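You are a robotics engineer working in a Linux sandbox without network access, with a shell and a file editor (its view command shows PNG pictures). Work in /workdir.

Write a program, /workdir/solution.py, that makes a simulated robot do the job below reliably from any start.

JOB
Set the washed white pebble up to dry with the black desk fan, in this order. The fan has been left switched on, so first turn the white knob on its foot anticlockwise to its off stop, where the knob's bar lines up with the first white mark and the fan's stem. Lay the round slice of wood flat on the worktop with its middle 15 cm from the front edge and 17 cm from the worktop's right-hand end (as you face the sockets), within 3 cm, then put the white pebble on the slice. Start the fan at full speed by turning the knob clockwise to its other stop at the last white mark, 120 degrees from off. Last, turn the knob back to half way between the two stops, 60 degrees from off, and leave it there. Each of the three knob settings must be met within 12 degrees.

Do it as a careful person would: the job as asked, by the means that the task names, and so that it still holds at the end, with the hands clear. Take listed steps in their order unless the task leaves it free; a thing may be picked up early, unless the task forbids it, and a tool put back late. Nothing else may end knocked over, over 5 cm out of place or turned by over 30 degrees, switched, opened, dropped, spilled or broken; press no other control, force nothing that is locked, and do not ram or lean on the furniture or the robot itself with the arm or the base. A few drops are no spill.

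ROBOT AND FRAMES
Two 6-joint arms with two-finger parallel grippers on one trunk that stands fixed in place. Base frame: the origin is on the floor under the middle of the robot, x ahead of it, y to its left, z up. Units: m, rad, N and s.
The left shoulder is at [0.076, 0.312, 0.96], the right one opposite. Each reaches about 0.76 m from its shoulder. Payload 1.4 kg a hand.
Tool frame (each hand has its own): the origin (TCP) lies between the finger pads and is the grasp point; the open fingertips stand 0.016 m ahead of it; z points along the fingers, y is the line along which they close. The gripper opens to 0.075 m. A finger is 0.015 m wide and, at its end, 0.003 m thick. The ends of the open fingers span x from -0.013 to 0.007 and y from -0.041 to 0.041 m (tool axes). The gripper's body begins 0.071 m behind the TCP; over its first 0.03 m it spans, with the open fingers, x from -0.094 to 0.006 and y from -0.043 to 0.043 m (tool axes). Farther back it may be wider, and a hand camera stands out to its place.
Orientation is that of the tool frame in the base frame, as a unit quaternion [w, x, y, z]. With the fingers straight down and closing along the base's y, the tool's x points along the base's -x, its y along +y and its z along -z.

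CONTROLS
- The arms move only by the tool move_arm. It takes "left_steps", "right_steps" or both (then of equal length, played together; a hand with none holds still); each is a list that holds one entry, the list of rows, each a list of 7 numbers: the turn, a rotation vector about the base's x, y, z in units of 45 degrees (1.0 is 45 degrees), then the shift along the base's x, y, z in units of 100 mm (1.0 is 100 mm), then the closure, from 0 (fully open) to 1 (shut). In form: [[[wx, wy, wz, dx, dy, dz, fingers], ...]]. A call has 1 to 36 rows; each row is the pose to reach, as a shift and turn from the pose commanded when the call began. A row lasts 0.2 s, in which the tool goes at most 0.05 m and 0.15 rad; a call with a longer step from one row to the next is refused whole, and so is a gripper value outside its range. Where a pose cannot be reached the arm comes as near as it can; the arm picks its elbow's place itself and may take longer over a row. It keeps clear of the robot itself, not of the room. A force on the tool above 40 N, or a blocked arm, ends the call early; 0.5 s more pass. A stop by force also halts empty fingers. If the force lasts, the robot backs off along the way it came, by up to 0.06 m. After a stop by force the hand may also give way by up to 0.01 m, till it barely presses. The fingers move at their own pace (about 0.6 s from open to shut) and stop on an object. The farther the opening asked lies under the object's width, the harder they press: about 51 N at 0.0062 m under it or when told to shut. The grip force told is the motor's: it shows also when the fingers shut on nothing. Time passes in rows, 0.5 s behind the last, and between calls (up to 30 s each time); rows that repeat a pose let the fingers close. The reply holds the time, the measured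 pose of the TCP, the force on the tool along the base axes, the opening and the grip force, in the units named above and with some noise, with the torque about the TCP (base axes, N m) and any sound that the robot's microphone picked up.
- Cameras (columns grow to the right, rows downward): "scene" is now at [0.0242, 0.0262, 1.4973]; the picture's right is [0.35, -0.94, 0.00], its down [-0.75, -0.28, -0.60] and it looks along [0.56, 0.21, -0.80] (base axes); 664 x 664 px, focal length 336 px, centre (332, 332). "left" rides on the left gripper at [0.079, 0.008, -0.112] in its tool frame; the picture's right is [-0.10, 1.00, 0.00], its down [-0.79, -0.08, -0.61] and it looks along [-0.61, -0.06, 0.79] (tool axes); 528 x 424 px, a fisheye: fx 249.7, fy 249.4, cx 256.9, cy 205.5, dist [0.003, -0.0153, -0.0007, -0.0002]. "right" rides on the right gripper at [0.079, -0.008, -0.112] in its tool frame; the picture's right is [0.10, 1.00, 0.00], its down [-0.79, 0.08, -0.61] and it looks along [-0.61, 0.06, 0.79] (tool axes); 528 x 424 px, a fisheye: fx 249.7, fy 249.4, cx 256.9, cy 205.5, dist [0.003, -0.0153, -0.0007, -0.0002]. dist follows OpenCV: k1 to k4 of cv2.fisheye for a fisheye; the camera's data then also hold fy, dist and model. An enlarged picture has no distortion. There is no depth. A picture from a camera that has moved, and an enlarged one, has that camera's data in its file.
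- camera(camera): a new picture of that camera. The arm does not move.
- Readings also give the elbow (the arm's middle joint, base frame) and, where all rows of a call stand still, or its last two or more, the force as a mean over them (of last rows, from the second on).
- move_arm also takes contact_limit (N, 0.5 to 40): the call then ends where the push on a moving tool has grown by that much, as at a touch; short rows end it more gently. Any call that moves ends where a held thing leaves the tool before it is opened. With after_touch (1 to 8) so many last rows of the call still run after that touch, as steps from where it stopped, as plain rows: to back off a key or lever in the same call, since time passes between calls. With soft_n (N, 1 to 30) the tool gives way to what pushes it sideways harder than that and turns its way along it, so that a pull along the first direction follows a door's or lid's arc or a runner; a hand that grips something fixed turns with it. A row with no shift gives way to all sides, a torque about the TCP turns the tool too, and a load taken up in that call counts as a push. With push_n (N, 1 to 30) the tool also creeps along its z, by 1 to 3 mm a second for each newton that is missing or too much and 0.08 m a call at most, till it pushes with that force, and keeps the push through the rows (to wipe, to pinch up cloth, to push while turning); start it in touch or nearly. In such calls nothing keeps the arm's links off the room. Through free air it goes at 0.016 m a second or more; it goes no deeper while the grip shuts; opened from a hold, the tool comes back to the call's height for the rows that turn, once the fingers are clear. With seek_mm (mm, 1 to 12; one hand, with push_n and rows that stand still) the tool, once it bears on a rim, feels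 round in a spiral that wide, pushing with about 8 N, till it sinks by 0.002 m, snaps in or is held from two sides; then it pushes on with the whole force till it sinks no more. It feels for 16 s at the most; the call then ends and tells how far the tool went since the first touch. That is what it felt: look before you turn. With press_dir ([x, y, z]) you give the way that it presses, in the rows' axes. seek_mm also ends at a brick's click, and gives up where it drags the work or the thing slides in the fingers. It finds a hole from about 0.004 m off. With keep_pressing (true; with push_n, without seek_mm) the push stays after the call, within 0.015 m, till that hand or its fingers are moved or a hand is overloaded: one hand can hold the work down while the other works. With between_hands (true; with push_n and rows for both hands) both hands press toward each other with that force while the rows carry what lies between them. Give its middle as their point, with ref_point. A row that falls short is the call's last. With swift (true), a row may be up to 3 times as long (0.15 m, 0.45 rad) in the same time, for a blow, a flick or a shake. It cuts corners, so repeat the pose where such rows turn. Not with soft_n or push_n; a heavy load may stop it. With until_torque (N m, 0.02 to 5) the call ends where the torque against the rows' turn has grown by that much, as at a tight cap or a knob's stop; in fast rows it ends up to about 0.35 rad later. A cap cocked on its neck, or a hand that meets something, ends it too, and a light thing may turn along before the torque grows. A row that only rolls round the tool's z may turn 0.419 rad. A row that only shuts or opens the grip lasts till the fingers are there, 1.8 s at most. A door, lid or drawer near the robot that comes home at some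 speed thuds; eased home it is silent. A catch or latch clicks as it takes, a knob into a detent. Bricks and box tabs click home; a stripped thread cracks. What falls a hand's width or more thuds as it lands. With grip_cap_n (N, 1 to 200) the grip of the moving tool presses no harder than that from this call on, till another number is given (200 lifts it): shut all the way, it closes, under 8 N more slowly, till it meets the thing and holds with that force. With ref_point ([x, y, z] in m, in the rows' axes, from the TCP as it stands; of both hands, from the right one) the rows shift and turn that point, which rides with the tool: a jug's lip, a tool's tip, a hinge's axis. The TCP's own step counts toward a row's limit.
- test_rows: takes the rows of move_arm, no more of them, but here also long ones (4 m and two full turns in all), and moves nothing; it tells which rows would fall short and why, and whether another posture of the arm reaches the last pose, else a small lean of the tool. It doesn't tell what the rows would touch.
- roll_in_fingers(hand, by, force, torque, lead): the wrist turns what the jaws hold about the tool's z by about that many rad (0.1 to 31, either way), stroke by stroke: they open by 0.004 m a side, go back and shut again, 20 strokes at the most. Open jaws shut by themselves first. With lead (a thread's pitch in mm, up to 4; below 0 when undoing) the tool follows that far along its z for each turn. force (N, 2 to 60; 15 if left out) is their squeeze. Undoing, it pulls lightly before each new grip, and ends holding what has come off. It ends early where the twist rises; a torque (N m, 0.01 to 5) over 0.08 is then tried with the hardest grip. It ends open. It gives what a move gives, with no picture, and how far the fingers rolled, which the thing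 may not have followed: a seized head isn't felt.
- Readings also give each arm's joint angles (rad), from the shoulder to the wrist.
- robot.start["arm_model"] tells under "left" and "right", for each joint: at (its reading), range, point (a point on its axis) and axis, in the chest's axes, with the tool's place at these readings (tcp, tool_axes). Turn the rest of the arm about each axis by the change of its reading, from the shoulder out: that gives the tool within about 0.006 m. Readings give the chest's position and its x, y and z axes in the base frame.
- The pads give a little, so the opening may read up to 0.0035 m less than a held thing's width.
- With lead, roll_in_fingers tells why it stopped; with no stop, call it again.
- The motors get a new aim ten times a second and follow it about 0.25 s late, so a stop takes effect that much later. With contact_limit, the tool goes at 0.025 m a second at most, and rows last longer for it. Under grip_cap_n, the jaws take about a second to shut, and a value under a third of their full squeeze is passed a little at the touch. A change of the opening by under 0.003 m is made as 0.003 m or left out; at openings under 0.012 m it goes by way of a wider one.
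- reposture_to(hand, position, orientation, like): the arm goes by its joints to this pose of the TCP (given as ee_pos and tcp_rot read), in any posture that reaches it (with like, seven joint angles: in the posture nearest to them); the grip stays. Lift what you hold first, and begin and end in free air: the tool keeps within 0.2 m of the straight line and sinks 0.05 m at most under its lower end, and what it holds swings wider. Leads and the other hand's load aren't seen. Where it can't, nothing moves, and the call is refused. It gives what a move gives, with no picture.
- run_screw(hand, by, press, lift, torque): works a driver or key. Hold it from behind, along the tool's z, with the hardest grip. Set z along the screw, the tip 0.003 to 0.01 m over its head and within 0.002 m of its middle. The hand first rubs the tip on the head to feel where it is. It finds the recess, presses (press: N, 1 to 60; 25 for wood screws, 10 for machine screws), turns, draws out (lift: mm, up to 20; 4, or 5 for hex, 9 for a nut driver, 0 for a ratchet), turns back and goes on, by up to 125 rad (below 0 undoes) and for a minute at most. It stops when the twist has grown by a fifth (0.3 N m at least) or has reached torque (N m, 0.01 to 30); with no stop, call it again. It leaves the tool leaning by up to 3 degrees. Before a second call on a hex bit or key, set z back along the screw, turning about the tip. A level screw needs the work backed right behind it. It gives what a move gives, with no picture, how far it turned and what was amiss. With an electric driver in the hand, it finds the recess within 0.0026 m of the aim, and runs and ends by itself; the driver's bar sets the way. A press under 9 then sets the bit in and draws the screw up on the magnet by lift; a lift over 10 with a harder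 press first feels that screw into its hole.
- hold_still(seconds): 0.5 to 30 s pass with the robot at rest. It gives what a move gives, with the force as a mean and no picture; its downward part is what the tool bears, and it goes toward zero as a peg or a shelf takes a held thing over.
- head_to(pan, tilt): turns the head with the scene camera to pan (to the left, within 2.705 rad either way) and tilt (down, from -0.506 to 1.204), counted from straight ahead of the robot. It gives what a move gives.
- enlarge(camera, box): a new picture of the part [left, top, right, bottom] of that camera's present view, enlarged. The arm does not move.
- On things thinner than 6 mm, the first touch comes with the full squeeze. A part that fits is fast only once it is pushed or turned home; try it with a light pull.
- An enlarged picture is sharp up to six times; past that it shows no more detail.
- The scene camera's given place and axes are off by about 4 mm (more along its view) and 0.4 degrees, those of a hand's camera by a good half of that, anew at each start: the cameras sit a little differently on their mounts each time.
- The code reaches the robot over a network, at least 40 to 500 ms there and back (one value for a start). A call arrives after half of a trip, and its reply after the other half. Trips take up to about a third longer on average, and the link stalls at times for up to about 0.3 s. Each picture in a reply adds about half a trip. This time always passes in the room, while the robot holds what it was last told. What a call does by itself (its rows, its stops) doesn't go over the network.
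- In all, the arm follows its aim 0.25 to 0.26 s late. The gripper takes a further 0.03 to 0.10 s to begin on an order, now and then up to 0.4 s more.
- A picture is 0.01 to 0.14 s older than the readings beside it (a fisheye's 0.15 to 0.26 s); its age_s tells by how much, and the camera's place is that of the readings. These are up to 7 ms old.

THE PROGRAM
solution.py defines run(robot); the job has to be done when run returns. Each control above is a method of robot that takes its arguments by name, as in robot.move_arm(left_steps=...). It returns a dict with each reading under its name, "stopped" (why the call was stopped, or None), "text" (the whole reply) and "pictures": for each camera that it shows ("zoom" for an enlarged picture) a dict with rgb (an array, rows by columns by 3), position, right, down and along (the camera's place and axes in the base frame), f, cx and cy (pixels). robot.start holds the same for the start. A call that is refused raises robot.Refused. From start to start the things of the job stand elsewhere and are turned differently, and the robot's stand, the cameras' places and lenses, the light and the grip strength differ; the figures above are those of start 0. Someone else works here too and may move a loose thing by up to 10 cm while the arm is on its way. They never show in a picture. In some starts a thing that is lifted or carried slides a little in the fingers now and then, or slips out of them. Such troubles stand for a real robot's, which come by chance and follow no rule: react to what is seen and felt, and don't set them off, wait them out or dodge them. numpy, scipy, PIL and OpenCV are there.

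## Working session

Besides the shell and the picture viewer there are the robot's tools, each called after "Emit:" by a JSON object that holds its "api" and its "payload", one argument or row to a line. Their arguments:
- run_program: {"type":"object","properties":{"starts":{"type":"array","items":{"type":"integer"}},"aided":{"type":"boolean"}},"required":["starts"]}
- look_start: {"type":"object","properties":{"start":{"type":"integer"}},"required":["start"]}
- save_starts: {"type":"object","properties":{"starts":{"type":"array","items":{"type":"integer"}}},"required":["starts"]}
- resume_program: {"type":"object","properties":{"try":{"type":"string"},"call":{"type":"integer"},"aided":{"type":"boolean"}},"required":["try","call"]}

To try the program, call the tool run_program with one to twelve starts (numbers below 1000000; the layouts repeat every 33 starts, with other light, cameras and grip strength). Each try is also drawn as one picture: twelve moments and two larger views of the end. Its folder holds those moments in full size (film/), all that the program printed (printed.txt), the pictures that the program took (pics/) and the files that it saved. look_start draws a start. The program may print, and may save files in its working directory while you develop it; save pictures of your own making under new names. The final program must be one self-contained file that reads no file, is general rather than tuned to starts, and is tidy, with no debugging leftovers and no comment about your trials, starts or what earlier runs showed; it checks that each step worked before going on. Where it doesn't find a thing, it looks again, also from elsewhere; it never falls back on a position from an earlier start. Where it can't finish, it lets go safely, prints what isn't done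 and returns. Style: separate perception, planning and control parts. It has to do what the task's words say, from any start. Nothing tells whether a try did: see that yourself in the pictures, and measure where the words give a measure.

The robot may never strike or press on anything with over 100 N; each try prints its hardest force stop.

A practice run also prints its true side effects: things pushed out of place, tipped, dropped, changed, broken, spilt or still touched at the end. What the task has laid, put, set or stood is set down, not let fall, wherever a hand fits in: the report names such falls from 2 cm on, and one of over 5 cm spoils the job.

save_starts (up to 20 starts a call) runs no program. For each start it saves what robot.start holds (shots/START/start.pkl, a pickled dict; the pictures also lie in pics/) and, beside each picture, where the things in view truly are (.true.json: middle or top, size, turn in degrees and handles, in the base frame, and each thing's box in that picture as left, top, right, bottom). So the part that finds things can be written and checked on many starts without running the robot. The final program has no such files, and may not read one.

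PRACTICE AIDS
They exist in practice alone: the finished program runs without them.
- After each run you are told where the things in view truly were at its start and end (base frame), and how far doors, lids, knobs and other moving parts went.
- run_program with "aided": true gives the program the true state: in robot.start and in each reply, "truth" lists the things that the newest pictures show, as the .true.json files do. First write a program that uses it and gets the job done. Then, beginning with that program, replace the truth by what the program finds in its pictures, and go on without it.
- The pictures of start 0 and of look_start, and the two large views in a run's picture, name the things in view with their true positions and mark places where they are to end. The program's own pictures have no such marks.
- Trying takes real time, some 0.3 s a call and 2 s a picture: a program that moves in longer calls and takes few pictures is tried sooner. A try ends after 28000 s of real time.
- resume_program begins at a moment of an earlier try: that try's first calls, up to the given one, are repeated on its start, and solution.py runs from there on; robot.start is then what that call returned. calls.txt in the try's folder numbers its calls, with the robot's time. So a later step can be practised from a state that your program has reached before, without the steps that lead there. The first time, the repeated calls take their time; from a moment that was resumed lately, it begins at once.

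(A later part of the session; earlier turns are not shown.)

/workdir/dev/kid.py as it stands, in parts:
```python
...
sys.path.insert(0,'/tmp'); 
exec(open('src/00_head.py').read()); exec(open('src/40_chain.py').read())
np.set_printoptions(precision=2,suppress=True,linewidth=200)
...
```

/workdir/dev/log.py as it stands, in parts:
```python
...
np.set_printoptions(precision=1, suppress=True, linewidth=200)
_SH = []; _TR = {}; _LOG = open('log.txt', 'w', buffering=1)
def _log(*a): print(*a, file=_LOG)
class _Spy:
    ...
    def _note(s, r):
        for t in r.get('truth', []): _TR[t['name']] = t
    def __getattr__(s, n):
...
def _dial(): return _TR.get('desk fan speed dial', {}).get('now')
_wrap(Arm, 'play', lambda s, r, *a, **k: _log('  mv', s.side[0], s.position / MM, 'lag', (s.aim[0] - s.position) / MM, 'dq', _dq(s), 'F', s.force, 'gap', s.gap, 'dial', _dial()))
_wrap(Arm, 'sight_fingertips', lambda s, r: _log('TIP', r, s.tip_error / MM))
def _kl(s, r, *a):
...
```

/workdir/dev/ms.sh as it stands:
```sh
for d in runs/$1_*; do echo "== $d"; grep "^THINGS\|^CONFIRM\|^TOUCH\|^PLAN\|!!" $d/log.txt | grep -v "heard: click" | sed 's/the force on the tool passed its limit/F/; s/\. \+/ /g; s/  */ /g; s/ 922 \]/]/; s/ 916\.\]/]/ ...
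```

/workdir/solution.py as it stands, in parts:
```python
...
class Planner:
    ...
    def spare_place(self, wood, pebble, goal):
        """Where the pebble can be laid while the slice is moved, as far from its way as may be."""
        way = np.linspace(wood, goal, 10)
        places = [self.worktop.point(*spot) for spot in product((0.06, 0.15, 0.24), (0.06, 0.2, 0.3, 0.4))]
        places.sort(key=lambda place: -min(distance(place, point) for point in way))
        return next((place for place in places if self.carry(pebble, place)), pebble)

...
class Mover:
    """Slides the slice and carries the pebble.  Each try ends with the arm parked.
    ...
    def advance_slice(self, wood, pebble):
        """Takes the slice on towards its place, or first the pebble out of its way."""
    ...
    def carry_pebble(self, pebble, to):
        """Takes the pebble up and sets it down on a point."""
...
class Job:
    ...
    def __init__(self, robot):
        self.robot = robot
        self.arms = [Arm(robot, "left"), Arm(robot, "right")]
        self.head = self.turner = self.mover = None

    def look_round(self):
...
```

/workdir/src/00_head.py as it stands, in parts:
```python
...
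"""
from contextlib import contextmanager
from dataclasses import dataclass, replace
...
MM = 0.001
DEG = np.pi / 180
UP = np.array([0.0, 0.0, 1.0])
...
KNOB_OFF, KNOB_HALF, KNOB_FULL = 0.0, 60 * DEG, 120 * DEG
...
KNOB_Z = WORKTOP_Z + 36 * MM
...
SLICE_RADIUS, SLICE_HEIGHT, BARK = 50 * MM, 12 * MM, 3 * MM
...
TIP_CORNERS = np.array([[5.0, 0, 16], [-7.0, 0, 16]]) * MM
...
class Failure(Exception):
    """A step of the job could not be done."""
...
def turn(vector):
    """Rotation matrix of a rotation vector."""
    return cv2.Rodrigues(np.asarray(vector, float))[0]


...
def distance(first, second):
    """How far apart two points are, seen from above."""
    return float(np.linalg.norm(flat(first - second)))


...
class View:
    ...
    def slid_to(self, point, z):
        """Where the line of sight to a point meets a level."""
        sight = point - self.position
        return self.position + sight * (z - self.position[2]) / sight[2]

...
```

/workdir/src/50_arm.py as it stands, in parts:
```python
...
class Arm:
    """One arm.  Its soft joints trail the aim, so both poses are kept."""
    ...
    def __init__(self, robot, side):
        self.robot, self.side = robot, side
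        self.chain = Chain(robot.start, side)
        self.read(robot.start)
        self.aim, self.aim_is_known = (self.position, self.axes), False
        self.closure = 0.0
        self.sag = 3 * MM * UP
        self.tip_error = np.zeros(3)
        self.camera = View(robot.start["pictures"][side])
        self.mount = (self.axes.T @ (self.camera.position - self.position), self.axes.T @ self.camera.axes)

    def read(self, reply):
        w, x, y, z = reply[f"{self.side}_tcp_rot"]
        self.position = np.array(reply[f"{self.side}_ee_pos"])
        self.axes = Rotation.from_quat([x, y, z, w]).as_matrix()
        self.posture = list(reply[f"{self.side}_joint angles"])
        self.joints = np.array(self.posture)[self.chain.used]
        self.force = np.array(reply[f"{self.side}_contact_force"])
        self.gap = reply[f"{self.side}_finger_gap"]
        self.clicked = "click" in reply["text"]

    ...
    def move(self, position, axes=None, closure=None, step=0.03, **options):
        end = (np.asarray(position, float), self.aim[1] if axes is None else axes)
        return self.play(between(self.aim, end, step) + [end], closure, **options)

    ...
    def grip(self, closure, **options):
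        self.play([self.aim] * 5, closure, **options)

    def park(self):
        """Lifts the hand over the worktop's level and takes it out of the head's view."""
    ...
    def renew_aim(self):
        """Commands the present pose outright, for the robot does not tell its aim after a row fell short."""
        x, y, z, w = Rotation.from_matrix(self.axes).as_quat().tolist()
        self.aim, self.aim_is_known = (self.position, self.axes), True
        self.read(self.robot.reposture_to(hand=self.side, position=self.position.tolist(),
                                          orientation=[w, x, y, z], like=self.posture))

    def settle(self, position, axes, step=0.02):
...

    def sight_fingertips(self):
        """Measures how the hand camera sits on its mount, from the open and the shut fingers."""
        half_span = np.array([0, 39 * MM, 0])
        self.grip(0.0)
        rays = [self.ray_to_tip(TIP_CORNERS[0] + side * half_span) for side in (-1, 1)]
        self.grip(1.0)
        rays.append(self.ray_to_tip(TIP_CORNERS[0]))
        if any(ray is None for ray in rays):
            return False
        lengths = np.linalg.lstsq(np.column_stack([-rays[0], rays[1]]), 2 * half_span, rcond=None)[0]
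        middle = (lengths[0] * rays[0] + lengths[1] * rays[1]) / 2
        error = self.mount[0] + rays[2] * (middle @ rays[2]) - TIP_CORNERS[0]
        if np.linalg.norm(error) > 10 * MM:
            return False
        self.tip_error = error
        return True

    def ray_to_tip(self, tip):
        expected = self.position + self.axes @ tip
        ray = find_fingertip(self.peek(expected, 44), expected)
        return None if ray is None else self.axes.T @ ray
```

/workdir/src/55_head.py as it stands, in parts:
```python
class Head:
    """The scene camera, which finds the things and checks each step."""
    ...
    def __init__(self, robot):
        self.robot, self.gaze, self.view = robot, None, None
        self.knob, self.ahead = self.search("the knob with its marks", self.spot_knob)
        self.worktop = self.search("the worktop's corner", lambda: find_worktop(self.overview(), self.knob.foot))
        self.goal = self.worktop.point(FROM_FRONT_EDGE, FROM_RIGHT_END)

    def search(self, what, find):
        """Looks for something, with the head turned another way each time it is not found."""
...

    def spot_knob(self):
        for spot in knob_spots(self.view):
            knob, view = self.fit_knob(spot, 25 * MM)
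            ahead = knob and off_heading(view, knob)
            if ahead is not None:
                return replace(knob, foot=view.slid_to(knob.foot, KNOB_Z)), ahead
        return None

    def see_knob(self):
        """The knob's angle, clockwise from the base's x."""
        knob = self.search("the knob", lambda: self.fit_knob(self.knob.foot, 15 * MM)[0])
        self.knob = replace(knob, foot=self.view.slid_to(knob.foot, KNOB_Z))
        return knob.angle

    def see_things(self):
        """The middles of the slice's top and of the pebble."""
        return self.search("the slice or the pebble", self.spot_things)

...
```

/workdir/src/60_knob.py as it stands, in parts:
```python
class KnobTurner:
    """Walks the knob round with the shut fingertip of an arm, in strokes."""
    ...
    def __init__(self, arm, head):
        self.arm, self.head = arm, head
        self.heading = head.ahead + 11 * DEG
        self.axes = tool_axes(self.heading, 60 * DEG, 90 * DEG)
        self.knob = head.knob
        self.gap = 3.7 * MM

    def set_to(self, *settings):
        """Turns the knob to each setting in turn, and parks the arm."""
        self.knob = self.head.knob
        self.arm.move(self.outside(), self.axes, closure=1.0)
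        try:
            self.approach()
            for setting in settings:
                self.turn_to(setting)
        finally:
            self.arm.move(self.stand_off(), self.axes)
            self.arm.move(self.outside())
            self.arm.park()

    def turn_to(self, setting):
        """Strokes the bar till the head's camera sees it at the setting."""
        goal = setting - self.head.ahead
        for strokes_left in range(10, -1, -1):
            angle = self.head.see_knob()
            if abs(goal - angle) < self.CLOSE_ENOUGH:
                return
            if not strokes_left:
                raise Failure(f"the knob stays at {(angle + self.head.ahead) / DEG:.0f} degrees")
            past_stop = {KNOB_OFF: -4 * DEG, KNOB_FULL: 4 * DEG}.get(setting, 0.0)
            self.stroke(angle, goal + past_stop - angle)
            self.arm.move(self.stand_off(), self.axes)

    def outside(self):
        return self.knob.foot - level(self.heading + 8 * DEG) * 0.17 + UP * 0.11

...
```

View /workdir/runs/023_start17/film.png

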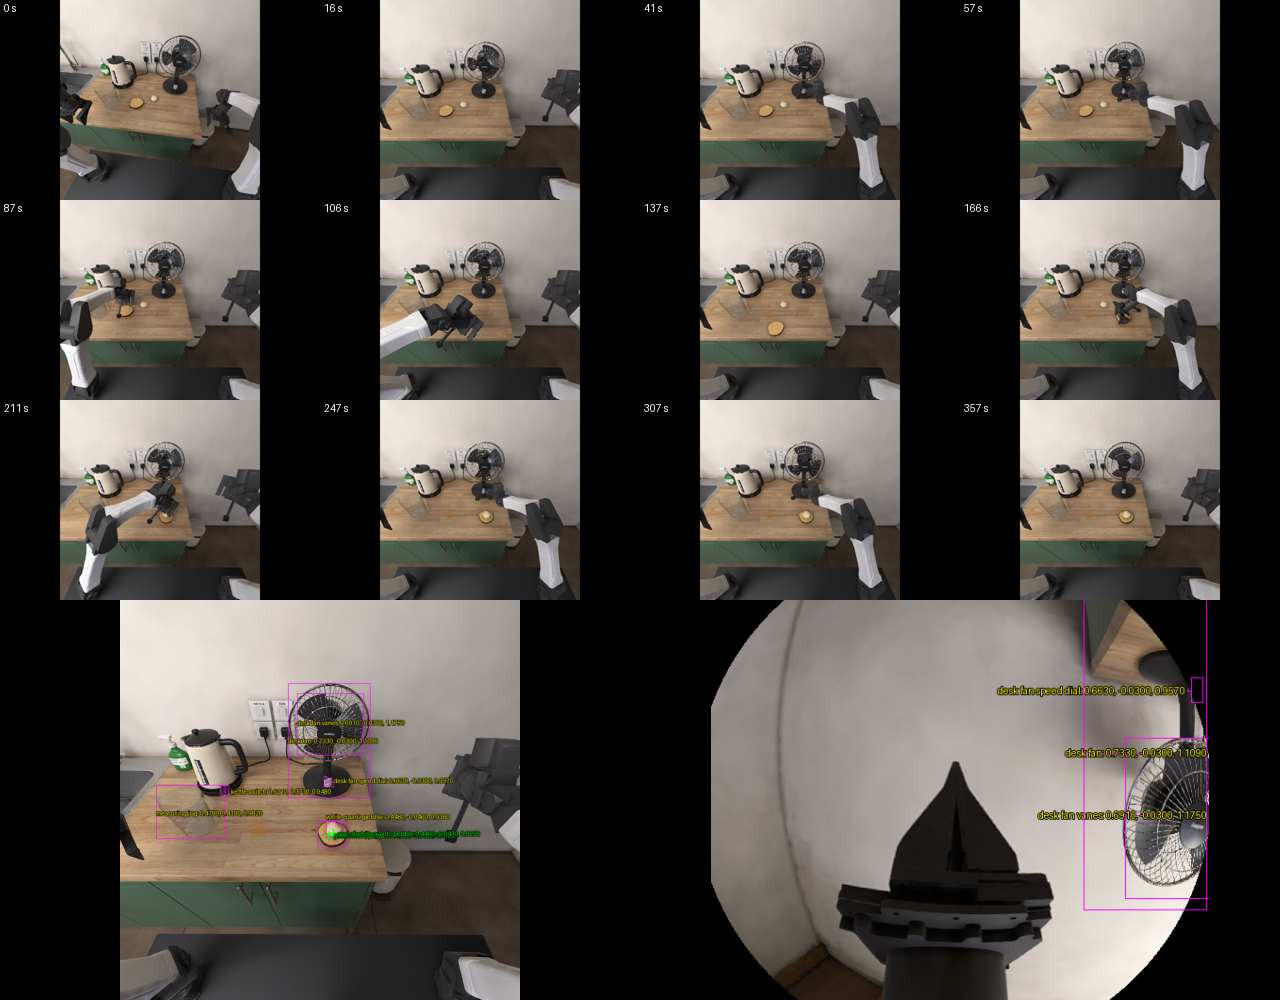

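```bash
cd /workdir && python - <<'EOF'
from dev.sub import sub
f='src/55_head.py'
sub(f,'''        self.robot, self.gaze, self.view = robot, None, None
        self.knob, self.ahead = self.search("the knob with its marks", self.spot_knob)
''','''        self.robot = robot
        self.gaze = self.view = self.knob = self.ahead = None
        self.find_knob()
''')
sub(f,'''    def spot_knob(self):
''','''    def find_knob(self):
        """Finds the knob afresh, and the heading that its bar has when off."""
        self.gaze = None
        self.knob, self.ahead = self.search("the knob with its marks", self.spot_knob)

    def spot_knob(self):
''')
sub(f,'''        self.knob = replace(knob, foot=self.view.slid_to(knob.foot, KNOB_Z))
        return knob.angle
''','''        if distance(self.view.slid_to(knob.foot, KNOB_Z), self.knob.foot) > 9 * MM:
            raise Failure("the fan has moved")
        return knob.angle
''')
f='src/60_knob.py'
sub(f,'''        self.arm, self.head = arm, head
''','''        self.arm, self.head = arm, head
        head.find_knob()
''')
sub(f,'''        self.knob = self.head.knob
        self.arm.move(self.outside()''','''        self.arm.move(self.outside()''')
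sub(f,"range(10, -1, -1)","range(12, -1, -1)")
f='src/50_arm.py'
sub(f,'''        self.aim, self.aim_is_known = (self.position, self.axes), False
        self.closure''','''        self.aim, self.aim_is_known = (self.position, self.axes), True
        self.closure''')
sub(f,'''        self.aim, self.aim_is_known = (self.position, self.axes), True
        self.read(self.robot.reposture_to(hand=self.side, position=self.position.tolist(),
                                          orientation=[w, x, y, z], like=self.posture))
''','''        with suppress(self.robot.Refused):
            reply = self.robot.reposture_to(hand=self.side, position=self.position.tolist(),
                                            orientation=[w, x, y, z], like=self.posture)
            self.aim, self.aim_is_known = (self.position, self.axes), True
            self.read(reply)
''')
sub(f,'''        self.force = np.array(reply[f"{self.side}_contact_force"])
''','')
s=open(f).read()
a=s.index('    def sight_fingertips'); b=s.index('    def ray_to_tip')
s=s[:a]+'''    def sight_fingertips(self):
        """Measures how the hand camera sits on its mount, with the fingers before a light ground."""
        position, axes = self.PARKS[self.side]
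        for swing in np.array([0, -12, -24]) * DEG:
            self.move(position, turn(UP * swing) @ axes)
            error = self.measure_tip_error()
            if error is not None and np.linalg.norm(error) < 12 * MM:
                self.tip_error = error
                return

    def measure_tip_error(self):
        """The open fingertips give the distance from the camera, the shut ones the direction."""
        half_span = np.array([0, 39 * MM, 0])
        self.grip(0.0)
        rays = [self.ray_to_tip(TIP_CORNERS[0] + side * half_span) for side in (-1, 1)]
        self.grip(1.0)
        rays.append(self.ray_to_tip(TIP_CORNERS[0]))
        if any(ray is None for ray in rays):
            return None
        lengths = np.linalg.lstsq(np.column_stack([-rays[0], rays[1]]), 2 * half_span, rcond=None)[0]
        middle = (lengths[0] * rays[0] + lengths[1] * rays[1]) / 2
        return self.mount[0] + rays[2] * (middle @ rays[2]) - TIP_CORNERS[0]

'''+s[b:]
open(f,'w').write(s)
sub('src/00_head.py','import contextmanager','import contextmanager, suppress')
sub('dev/log.py',"'F', s.force, ","'F', _F.get(s.side), ")
sub('dev/log.py',"        for t in r.get('truth', [])","        for k in ('left', 'right'): _F[k] = np.array(r.get(k + '_contact_force', _F.get(k)))\n        for t in r.get('truth', [])")
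sub('dev/log.py',"_SH = []; ","_SH = []; _F = {}; ")
sub('dev/log.py',"_log('TIP', r, s.tip_error / MM)","_log('TIP', s.tip_error / MM)")
EOF
cat > src/90_job.py <<'EOF'
# ----------------------------------------------------------------------- job

class Job:
    """The steps in their order, each checked with the head's camera."""

    SLICE_PLACED, SLICE_NEAR_ENOUGH, PEBBLE_PLACED = 14 * MM, 23 * MM, 22 * MM
    TRIES = 3

    def __init__(self, robot):
        self.robot = robot
        self.left, self.right = Arm(robot, "left"), Arm(robot, "right")
        self.head = None
        self.steps = {"turn the fan off": self.switch_off,
                      "lay the slice in its place and the pebble on it": self.arrange,
                      "turn the fan to full speed and back to half": self.start_fan}
        self.undone = list(self.steps)

    def do(self):
        """Goes through the steps, and once more if something has been disturbed by the end."""
        self.look_round()
        for _ in range(2):
            while self.undone:
                self.insist(self.steps[self.undone[0]])
                self.undone.pop(0)
            if self.still_holds():
                return
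            self.undone = list(self.steps)
        raise Failure("the things do not stay as they were left")

    def insist(self, step):
        for _ in range(self.TRIES - 1):
            with suppress(Failure, self.robot.Refused):
                return step()
        return step()

    def look_round(self):
        self.left.park()
        self.right.park()
        self.right.sight_fingertips()
        self.head = Head(self.robot)

    def switch_off(self):
        KnobTurner(self.right, self.head).set_to(KNOB_OFF)

    def arrange(self):
        """Looks, and does whatever comes next, till the pebble lies on the slice in its place."""
        mover, near_misses = Mover([self.left, self.right], self.head), 0
        for _ in range(14):
            wood, pebble = self.head.see_things()
            miss, stacked = distance(wood, self.head.goal), distance(pebble, wood) < SLICE_RADIUS
            near_misses += miss < self.SLICE_NEAR_ENOUGH
            if miss > (self.SLICE_NEAR_ENOUGH if stacked or near_misses > 2 else self.SLICE_PLACED):
                if stacked:
                    mover.carry_pebble(pebble, mover.planner.spare_place(wood, pebble, self.head.goal))
                else:
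                    mover.advance_slice(wood, pebble)
            elif distance(pebble, wood) > self.PEBBLE_PLACED:
                mover.carry_pebble(pebble, wood)
            else:
                return
        raise Failure("the slice and the pebble do not stay where they are put")

    def start_fan(self):
        KnobTurner(self.right, self.head).set_to(KNOB_FULL, KNOB_HALF)

    def still_holds(self):
        wood, pebble = self.head.see_things()
        self.head.find_knob()
        return (distance(wood, self.head.goal) < self.SLICE_NEAR_ENOUGH + 3 * MM
                and distance(pebble, wood) < self.PEBBLE_PLACED + 5 * MM
                and abs(self.head.knob.angle + self.head.ahead - KNOB_HALF) < 9 * DEG)


def run(robot):
    job = Job(robot)
    try:
        job.do()
    except (Failure, robot.Refused) as trouble:
        print(f"Stopped, as {trouble}. Not done: {'; '.join(job.undone) or 'the last check'}.")
    else:
        print("Done: the pebble lies on the slice before the fan, which runs at half speed.")
EOF
cat > dev/e9.py <<'EOF'


def run(robot):
    job = Job(robot); job.left.park(); job.right.park(); job.head = Head(robot)
    m = Mover([job.left, job.right], job.head); k = int(robot.start['left_ee_pos'][0] * 1e4) % 4
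    job.arrange()
    for off in ([(0.03, 0), (0, 0.045), (-0.035, -0.02)], [(-0.03, 0), (0.0, -0.04), (0.04, 0.03)])[k % 2]:
        w, p = job.head.see_things(); _log('PLAN inject', off)
        m.carry_pebble(p, w + (*off, 0)); job.arrange()
    job.head.goal = job.head.goal + (-0.03, 0.06, 0); _log('PLAN inject goal')
    job.arrange()
EOF
cat src/*.py dev/e9.py dev/log.py > solution.py && python -c "import solution" ; rm -f log.txt
```

```text
(no output)
```

Emit:
{"api": "run_program", "payload": {
  "starts": [23,24,25],
  "aided": true
}}

```text
start 23: the program ran to its end; ended at 748 s after 317 calls; force stops 0; side effects: none; picture: runs/024_start23/film.png
truly, at the start (base frame, m): desk fan speed dial middle [0.713, -0.13, 0.957], turned to 85.0 degrees (shut 0.0, open 120.0); wood plaque middle [0.502, 0.082, 0.916], turned -120.0 degrees; spot before the fan top [0.498, -0.13, 0.91], turned 0.0 degrees; white quartz pebble middle [0.619, 0.052, 0.926], turned 119.0 degrees; measuring jug middle [0.528, 0.31, 0.982], turned -90.0 degrees; kettle switch middle [0.671, 0.273, 0.948], turned to 0.0 degrees (shut 0.0, open 14.0); left cupboard door middle [0.397, 0.311, 0.51], turned to 0.0 degrees (shut 0.0, open 94.0); right cupboard door middle [0.397, -0.082, 0.51], turned to 0.0 degrees (shut 0.0, open 94.0)
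truly, at the end (base frame, m): desk fan speed dial middle [0.713, -0.13, 0.957], turned to 85.0 degrees (shut 0.0, open 120.0); wood plaque middle [0.459, -0.073, 0.916], turned -114.0 degrees; spot before the fan top [0.498, -0.13, 0.91], turned 0.0 degrees; white quartz pebble middle [0.467, -0.065, 0.938], turned 119.0 degrees; measuring jug middle [0.528, 0.31, 0.982], turned -90.0 degrees; desk fan vanes middle [0.741, -0.13, 1.175], turned to 55.8 degrees (shut 0.0, open 180.0); desk fan middle [0.783, -0.13, 1.109], turned -90.0 degrees
truly, parts that move: desk fan speed dial turns from 0 (shut) to 120 (open) degrees: 85 at the start, 85 to 85 on the way, 85 at the end; kettle switch turns from 0 (shut) to 14 (open) degrees: 0 at the start, 0 to 0 on the way, 0 at the end; left cupboard door turns from 0 (shut) to 94 (open) degrees: 0 at the start, 0 to 0 on the way, 0 at the end; right cupboard door turns from 0 (shut) to 94 (open) degrees: 0 at the start, 0 to 0 on the way, 0 at the end; desk fan vanes turns from 0 (shut) to 180 (open) degrees: 55.8 at the start, 55.8 to 55.8 on the way, 55.8 at the end; kettle lid turns from 0 (shut) to 82 (open) degrees: -0 at the start, -0 to -0 on the way, -0 at the end; kettle socket switch turns from -7 (shut) to 7 (open) degrees: 7 at the start, 7 to 7 on the way, 7 at the end; fan socket switch turns from -7 (shut) to 7 (open) degrees: 7 at the start, 7 to 7 on the way, 7 at the end

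start 24: the program ran to its end; ended at 652 s after 279 calls; force stops 0; side effects: none; picture: runs/024_start24/film.png
truly, at the start (base frame, m): desk fan speed dial middle [0.663, -0.08, 0.957], turned to 85.0 degrees (shut 0.0, open 120.0); wood plaque middle [0.404, 0.073, 0.916], turned 6.0 degrees; spot before the fan top [0.448, -0.08, 0.91], turned 0.0 degrees; white quartz pebble middle [0.545, 0.084, 0.926], turned -67.0 degrees; measuring jug middle [0.478, 0.36, 0.982], turned -90.0 degrees; kettle switch middle [0.621, 0.323, 0.948], turned to 0.0 degrees (shut 0.0, open 14.0)
truly, at the end (base frame, m): desk fan speed dial middle [0.663, -0.08, 0.957], turned to 85.0 degrees (shut 0.0, open 120.0); wood plaque middle [0.411, -0.018, 0.916], turned -8.0 degrees; spot before the fan top [0.448, -0.08, 0.91], turned 0.0 degrees; white quartz pebble middle [0.416, -0.007, 0.938], turned -90.0 degrees; measuring jug middle [0.478, 0.36, 0.982], turned -90.0 degrees; desk fan vanes middle [0.691, -0.08, 1.175], turned to 55.8 degrees (shut 0.0, open 180.0); kettle switch middle [0.621, 0.323, 0.948], turned to 0.0 degrees (shut 0.0, open 14.0); desk fan middle [0.733, -0.08, 1.109], turned -90.0 degrees
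truly, parts that move: desk fan speed dial turns from 0 (shut) to 120 (open) degrees: 85 at the start, 85 to 85 on the way, 85 at the end; kettle switch turns from 0 (shut) to 14 (open) degrees: 0 at the start, 0 to 0 on the way, 0 at the end; desk fan vanes turns from 0 (shut) to 180 (open) degrees: 55.8 at the start, 55.8 to 55.8 on the way, 55.8 at the end; kettle lid turns from 0 (shut) to 82 (open) degrees: -0 at the start, -0 to -0 on the way, -0 at the end; right cupboard door turns from 0 (shut) to 94 (open) degrees: 0 at the start, 0 to 0 on the way, 0 at the end; fan socket switch turns from -7 (shut) to 7 (open) degrees: 7 at the start, 7 to 7 on the way, 7 at the end

start 25: the program ran to its end; ended at 407 s after 172 calls; force stops 0; side effects: none; picture: runs/024_start25/film.png
truly, at the start (base frame, m): desk fan speed dial middle [0.663, -0.08, 0.957], turned to 85.0 degrees (shut 0.0, open 120.0); wood plaque middle [0.378, 0.08, 0.916], turned -105.0 degrees; spot before the fan top [0.448, -0.08, 0.91], turned 0.0 degrees; white quartz pebble middle [0.561, 0.144, 0.926], turned 56.0 degrees; measuring jug middle [0.478, 0.36, 0.982], turned -90.0 degrees; kettle switch middle [0.621, 0.323, 0.948], turned to 0.0 degrees (shut 0.0, open 14.0)
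truly, at the end (base frame, m): desk fan speed dial middle [0.663, -0.08, 0.957], turned to 85.0 degrees (shut 0.0, open 120.0); wood plaque middle [0.421, -0.033, 0.916], turned -98.0 degrees; spot before the fan top [0.448, -0.08, 0.91], turned 0.0 degrees; white quartz pebble middle [0.425, -0.029, 0.938], turned -12.0 degrees; measuring jug middle [0.478, 0.36, 0.982], turned -90.0 degrees; desk fan vanes middle [0.691, -0.08, 1.175], turned to 55.8 degrees (shut 0.0, open 180.0); kettle switch middle [0.621, 0.323, 0.948], turned to 0.0 degrees (shut 0.0, open 14.0); desk fan middle [0.733, -0.08, 1.109], turned -90.0 degrees
truly, parts that move: desk fan speed dial turns from 0 (shut) to 120 (open) degrees: 85 at the start, 85 to 85 on the way, 85 at the end; kettle switch turns from 0 (shut) to 14 (open) degrees: 0 at the start, 0 to 0 on the way, 0 at the end; desk fan vanes turns from 0 (shut) to 180 (open) degrees: 55.8 at the start, 55.8 to 55.8 on the way, 55.8 at the end; right cupboard door turns from 0 (shut) to 94 (open) degrees: 0 at the start, 0 to 0 on the way, 0 at the end; kettle lid turns from 0 (shut) to 82 (open) degrees: -0 at the start, -0 to -0 on the way, -0 at the end; kettle socket switch turns from -7 (shut) to 7 (open) degrees: 7 at the start, 7 to 7 on the way, 7 at the end; fan socket switch turns from -7 (shut) to 7 (open) degrees: 7 at the start, 7 to 7 on the way, 7 at the end
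```

```bash
cd /workdir; ls; wc -l src/*.py; sh dev/ms.sh 024 | head -150
```

```text
dev
pics
runs
shots
solution.py
src
start0
view
  153 src/00_head.py
  175 src/10_map.py
  142 src/20_knobsee.py
   80 src/40_chain.py
   39 src/42_stroke.py
  122 src/44_reach.py
  142 src/50_arm.py
   66 src/55_head.py
  125 src/60_knob.py
  124 src/70_mover.py
   81 src/90_job.py
 1249 total
== runs/024_start23
THINGS [498.8 81.7] [614.9 54.8 926.5] goal [ 492.5 -128.7] true [502 82] [619 52 926.]
PLAN draw l h36 p46 to [462.5 6.3] leeway 0.0
CONFIRM True error [ 4.9 -3.2 7.7]
TOUCH error [ 4.9 -3.2 8 ]
THINGS [468.8 4.4] [614.8 54.8 926.5] goal [ 492.5 -128.7] true [471 4] [619 52 926.]
PLAN draw r h96 p42 to [ 492.5 -128.7] leeway 0.0
CONFIRM True error [-1 -6.5 -7.7]
TOUCH error [-1 -6.5 -2.1]
THINGS [ 491.4 -133.7] [614.7 54.7 926.5] goal [ 492.5 -128.7] true [ 494 -135] [619 52 926.]
PLAN carry l h-24 p46 -> l h-45 p46 [ 491.4 -133.7]
CONFIRM True error [ 8.9 -5.7 11.7]
TOUCH error [ 8.9 -5.7 10.9]
TOUCH error [ 8.9 -5.7 20.1]
THINGS [ 491.6 -133.6] [ 498.6 -127.2 938.5] goal [ 492.5 -128.7] true [ 494 -135] [ 502 -131 938.]
THINGS [ 491.5 -133.7] [ 498.5 -127.4 938.5] goal [ 492.5 -128.7] true [ 494 -135] [ 502 -131 938.]
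PLAN inject (0.03, 0)
PLAN carry r h21 p37 -> r h20 p37 [ 521.5 -133.7]
CONFIRM True error [ 2 -4.6 -7.3]
TOUCH error [ 2 -4.6 -8.5]
TOUCH error [ 2 -4.6 -8.3]
THINGS [ 493.2 -133.5] [ 525.3 -126.7 938.5] goal [ 492.5 -128.7] true [ 494 -135] [ 529 -131 938.]
PLAN carry r h20 p37 -> r h21 p37 [ 493.2 -133.5]
CONFIRM True error [ 2.2 -5.1 -6.1]
TOUCH error [ 2.2 -5.1 -8.3]
TOUCH error [ 2.2 -5.1 -8.5]
THINGS [ 491.4 -133.3] [ 495.9 -128.4 938.5] goal [ 492.5 -128.7] true [ 494 -135] [ 499 -132 938.]
THINGS [ 491.4 -133.3] [ 495.8 -128.2 938.5] goal [ 492.5 -128.7] true [ 494 -135] [ 499 -132 938.]
PLAN inject (0, 0.045)
PLAN carry r h22 p37 -> r h26 p37 [491.4 -88.3]
CONFIRM True error [ 1.8 -4 -6.8]
TOUCH error [ 1.8 -4 -8.5]
TOUCH error [ 1.8 -4 -8 ]
THINGS [ 491.2 -137] [502.1 -73.4 926.5] goal [ 492.5 -128.7] true [ 494 -135] [500 -75 933.]
PLAN carry r h27 p37 -> r h21 p37 [ 491.2 -137 ]
CONFIRM True error [ 1.2 -2 -2.7]
TOUCH error [ 1.2 -2 3.5]
TOUCH error [ 1.2 -2 3.6]
THINGS [ 491.9 -133.5] [ 486.6 -141.8 938.5] goal [ 492.5 -128.7] true [ 495 -135] [ 490 -145 938.]
THINGS [ 491.9 -133.5] [ 486.8 -141.9 938.5] goal [ 492.5 -128.7] true [ 495 -135] [ 490 -145 938.]
PLAN inject (-0.035, -0.02)
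PLAN carry r h20 p37 -> r h20 p37 [ 456.9 -153.5]
CONFIRM True error [ 2.2 -5.3 -6.9]
TOUCH error [ 2.2 -5.3 -8.9]
TOUCH error [ 2.2 -5.3 -8.8]
THINGS [ 491.3 -134.7] [ 459.8 -147.9 938.5] goal [ 492.5 -128.7] true [ 495 -135] [ 464 -151 938.]
PLAN carry r h21 p37 -> r h21 p37 [ 491.3 -134.7]
CONFIRM True error [ 2 -4.5 -8.3]
TOUCH error [ 2 -4.5 -20.3]
TOUCH error [ 2 -4.5 -9 ]
THINGS [ 499.1 -131] [ 500 -126.4 938.5] goal [ 492.5 -128.7] true [ 502 -132] [ 504 -130 938.]
PLAN inject goal
THINGS [ 499.1 -130.9] [ 499.7 -126.3 938.5] goal [462.5 -68.7] true [ 502 -132] [ 504 -130 938.]
PLAN carry l h-44 p46 -> l h-21 p46 [582.5 101.3]
CONFIRM False error [0 0 0.]
THINGS [ 499 -130.8] [ 499.7 -126.2 938.5] goal [462.5 -68.7] true [ 502 -132] [ 504 -130 938.]
PLAN carry l h-44 p46 -> l h-21 p46 [582.5 101.3]
CONFIRM True error [0 0 0.]
TOUCH error [ 0 0 13.6]
THINGS [ 502.2 -132.1] [ 517.3 -135.3 938.5] goal [462.5 -68.7] true [ 502 -133] [ 521 -139 938.]
PLAN carry l h-44 p49 -> l h-21 p49 [582.5 101.3]
CONFIRM False error [0 0 0.]
THINGS [ 502.1 -132] [ 517.2 -135.2 938.5] goal [462.5 -68.7] true [ 502 -133] [ 521 -139 938.]
PLAN carry l h-44 p49 -> l h-21 p49 [582.5 101.3]
CONFIRM True error [0 0 0.]
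TOUCH error [ 0 0 10.1]
THINGS [ 489.4 -162.6] [ 531.6 -148.4 938.5] goal [462.5 -68.7] true [ 492 -164] [ 535 -152 938.]
PLAN carry l h-44 p49 -> l h-21 p49 [582.5 101.3]
CONFIRM False error [0 0 0.]
THINGS [ 488.6 -162.7] [ 531.4 -148.2 938.5] goal [462.5 -68.7] true [ 492 -164] [ 535 -152 938.]
PLAN carry l h-44 p49 -> l h-21 p49 [582.5 101.3]
CONFIRM True error [0 0 0.]
TOUCH error [ 0 0 10.4]
THINGS [ 487.1 -161.9] [ 555 -173.1 926.5] goal [462.5 -68.7] true [ 490 -164] [ 554 -176 932.]
PLAN draw r h-12 p37 to [ 432.5 -128.7] leeway 0.0
CONFIRM True error [ -2 -10.1 -5.6]
TOUCH error [ -2 -10.1 -6.4]
THINGS [ 418.5 -132.8] [ 541.1 -169 926.5] goal [462.5 -68.7] true [ 420 -134] [ 544 -173 926.]
PLAN draw l h-84 p46 to [462.5 -38.7] leeway 0.0
CONFIRM True error [ 8.6 -14.5 8.3]
TOUCH error [ 8.6 -14.5 14.1]
THINGS [461.9 -39.8] [ 540.9 -169 926.5] goal [462.5 -68.7] true [464 -41] [ 544 -173 926.]
PLAN draw r h96 p37 to [462.5 -68.7] leeway 0.0
CONFIRM True error [-2.2 -6.1 -6.6]
TOUCH error [-2.2 -6.1 -2.1]
THINGS [457.1 -72.7] [ 540.9 -169.2 926.5] goal [462.5 -68.7] true [459 -74] [ 544 -173 926.]
PLAN carry r h15 p37 -> r h30 p37 [457.1 -72.7]
CONFIRM True error [ 1.4 -4.6 -6.5]
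TOUCH error [ 1.4 -4.6 -8.7]
TOUCH error [ 1.4 -4.6 -8.5]
THINGS [457.5 -72.3] [463.7 -62.4 938.5] goal [462.5 -68.7] true [459 -73] [467 -65 938.]
== runs/024_start24
THINGS [402.3 74] [543.6 87.9 926.5] goal [444.7 -74.7] true [404 73] [545 84 926.]
PLAN draw r h96 p37 to [444.7 -74.7] leeway 0.0
CONFIRM True error [1.3 7.9 5.5]
TOUCH error [ 1.3 7.9 10 ]
THINGS [362.5 -76.7] [543.6 87.9 926.5] goal [444.7 -74.7] true [364 -79] [545 84 926.]
PLAN draw r h108 p37 to [ 414.7 -119.7] leeway 0.0
CONFIRM True error [1.5 3.9 4.5]
TOUCH error [1.5 3.9 5.8]
THINGS [ 421 -119.5] [543.6 87.8 926.5] goal [444.7 -74.7] true [ 423 -123] [545 84 926.]
PLAN draw r h0 p37 to [ 414.7 -119.7] leeway 0.0
CONFIRM True error [3.4 4.3 2.3]
TOUCH error [3.4 4.3 5.2]
THINGS [ 410.1 -122.1] [543.7 87.9 926.5] goal [444.7 -74.7] true [ 411 -126] [545 84 926.]
PLAN draw l h-96 p46 to [444.7 -74.7] leeway 0.0
CONFIRM True error [ 3.8 -19.1 10.8]
TOUCH error [ 3.8 -19.1 16.7]
THINGS [447.8 -72.5] [543.6 87.9 926.5] goal [444.7 -74.7] true [450 -75] [545 84 926.]
PLAN carry l h-24 p37 -> l h-44 p37 [447.8 -72.5]
CONFIRM True error [ 12.1 -14.2 8.3]
TOUCH error [ 12.1 -14.2 11.2]
TOUCH error [ 12.1 -14.2 18.2]
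THINGS [448.3 -72.6] [453.6 -61.1 938.5] goal [444.7 -74.7] true [450 -76] [455 -66 938.]
THINGS [448.3 -72.6] [453.6 -61.2 938.5] goal [444.7 -74.7] true [450 -76] [455 -66 938.]
PLAN inject (-0.03, 0)
PLAN carry l h-43 p37 -> l h-46 p37 [418.3 -72.6]
CONFIRM True error [ 2.5 -21.2 10.3]
TOUCH error [ 2.5 -21.2 12.2]
TOUCH error [ 2.5 -21.2 18.8]
THINGS [448.8 -72.9] [419.6 -73.5 938.5] goal [444.7 -74.7] true [450 -76] [422 -78 938.]
PLAN carry l h-46 p37 -> l h-44 p37 [448.8 -72.9]
CONFIRM True error [ 3.7 -23.8 11.3]
TOUCH error [ 3.7 -23.8 12.9]
TOUCH error [ 3.7 -23.8 19 ]
THINGS [448.9 -73.3] [445.5 -72.3 938.5] goal [444.7 -74.7] true [451 -76] [448 -76 938.]
THINGS [448.9 -73.3] [445.5 -72.2 938.5] goal [444.7 -74.7] true [451 -76] [448 -76 938.]
PLAN inject (0.0, -0.04)
PLAN carry l h-44 p37 -> l h-47 p37 [ 448.9 -113.3]
CONFIRM True error [ 5 -22.3 11.7]
TOUCH error [ 5 -22.3 12.7]
TOUCH error [ 5 -22.3 20.3]
THINGS [450.2 -79.3] [ 452.1 -111.2 938.5] goal [444.7 -74.7] true [451 -77] [ 454 -116 938.]
PLAN carry l h-46 p37 -> l h-44 p37 [450.2 -79.3]
CONFIRM True error [ 3.9 -25 12.1]
TOUCH error [ 3.9 -25 13.5]
TOUCH error [ 3.9 -25 18.3]
THINGS [450.1 -74.2] [448.6 -81.1 938.5] goal [444.7 -74.7] true [452 -77] [450 -85 938.]
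THINGS [450 -74.3] [448.6 -80.8 938.5] goal [444.7 -74.7] true [452 -77] [450 -85 938.]
PLAN inject (0.04, 0.03)
PLAN carry l h-44 p37 -> l h-39 p37 [490 -44.3]
CONFIRM True error [ 5.3 -23 11.9]
TOUCH error [ 5.3 -23 13.1]
TOUCH error [ 5.3 -23 19.2]
THINGS [450.9 -74.3] [488.9 -46.4 938.5] goal [444.7 -74.7] true [453 -78] [490 -51 938.]
PLAN carry l h-39 p37 -> l h-44 p37 [450.9 -74.3]
CONFIRM True error [ 5.9 -20.1 12.2]
TOUCH error [ 5.9 -20.1 11.7]
TOUCH error [ 5.9 -20.1 19 ]
THINGS [451.2 -75] [452.7 -71.7 938.5] goal [444.7 -74.7] true [453 -78] [455 -76 938.]
```

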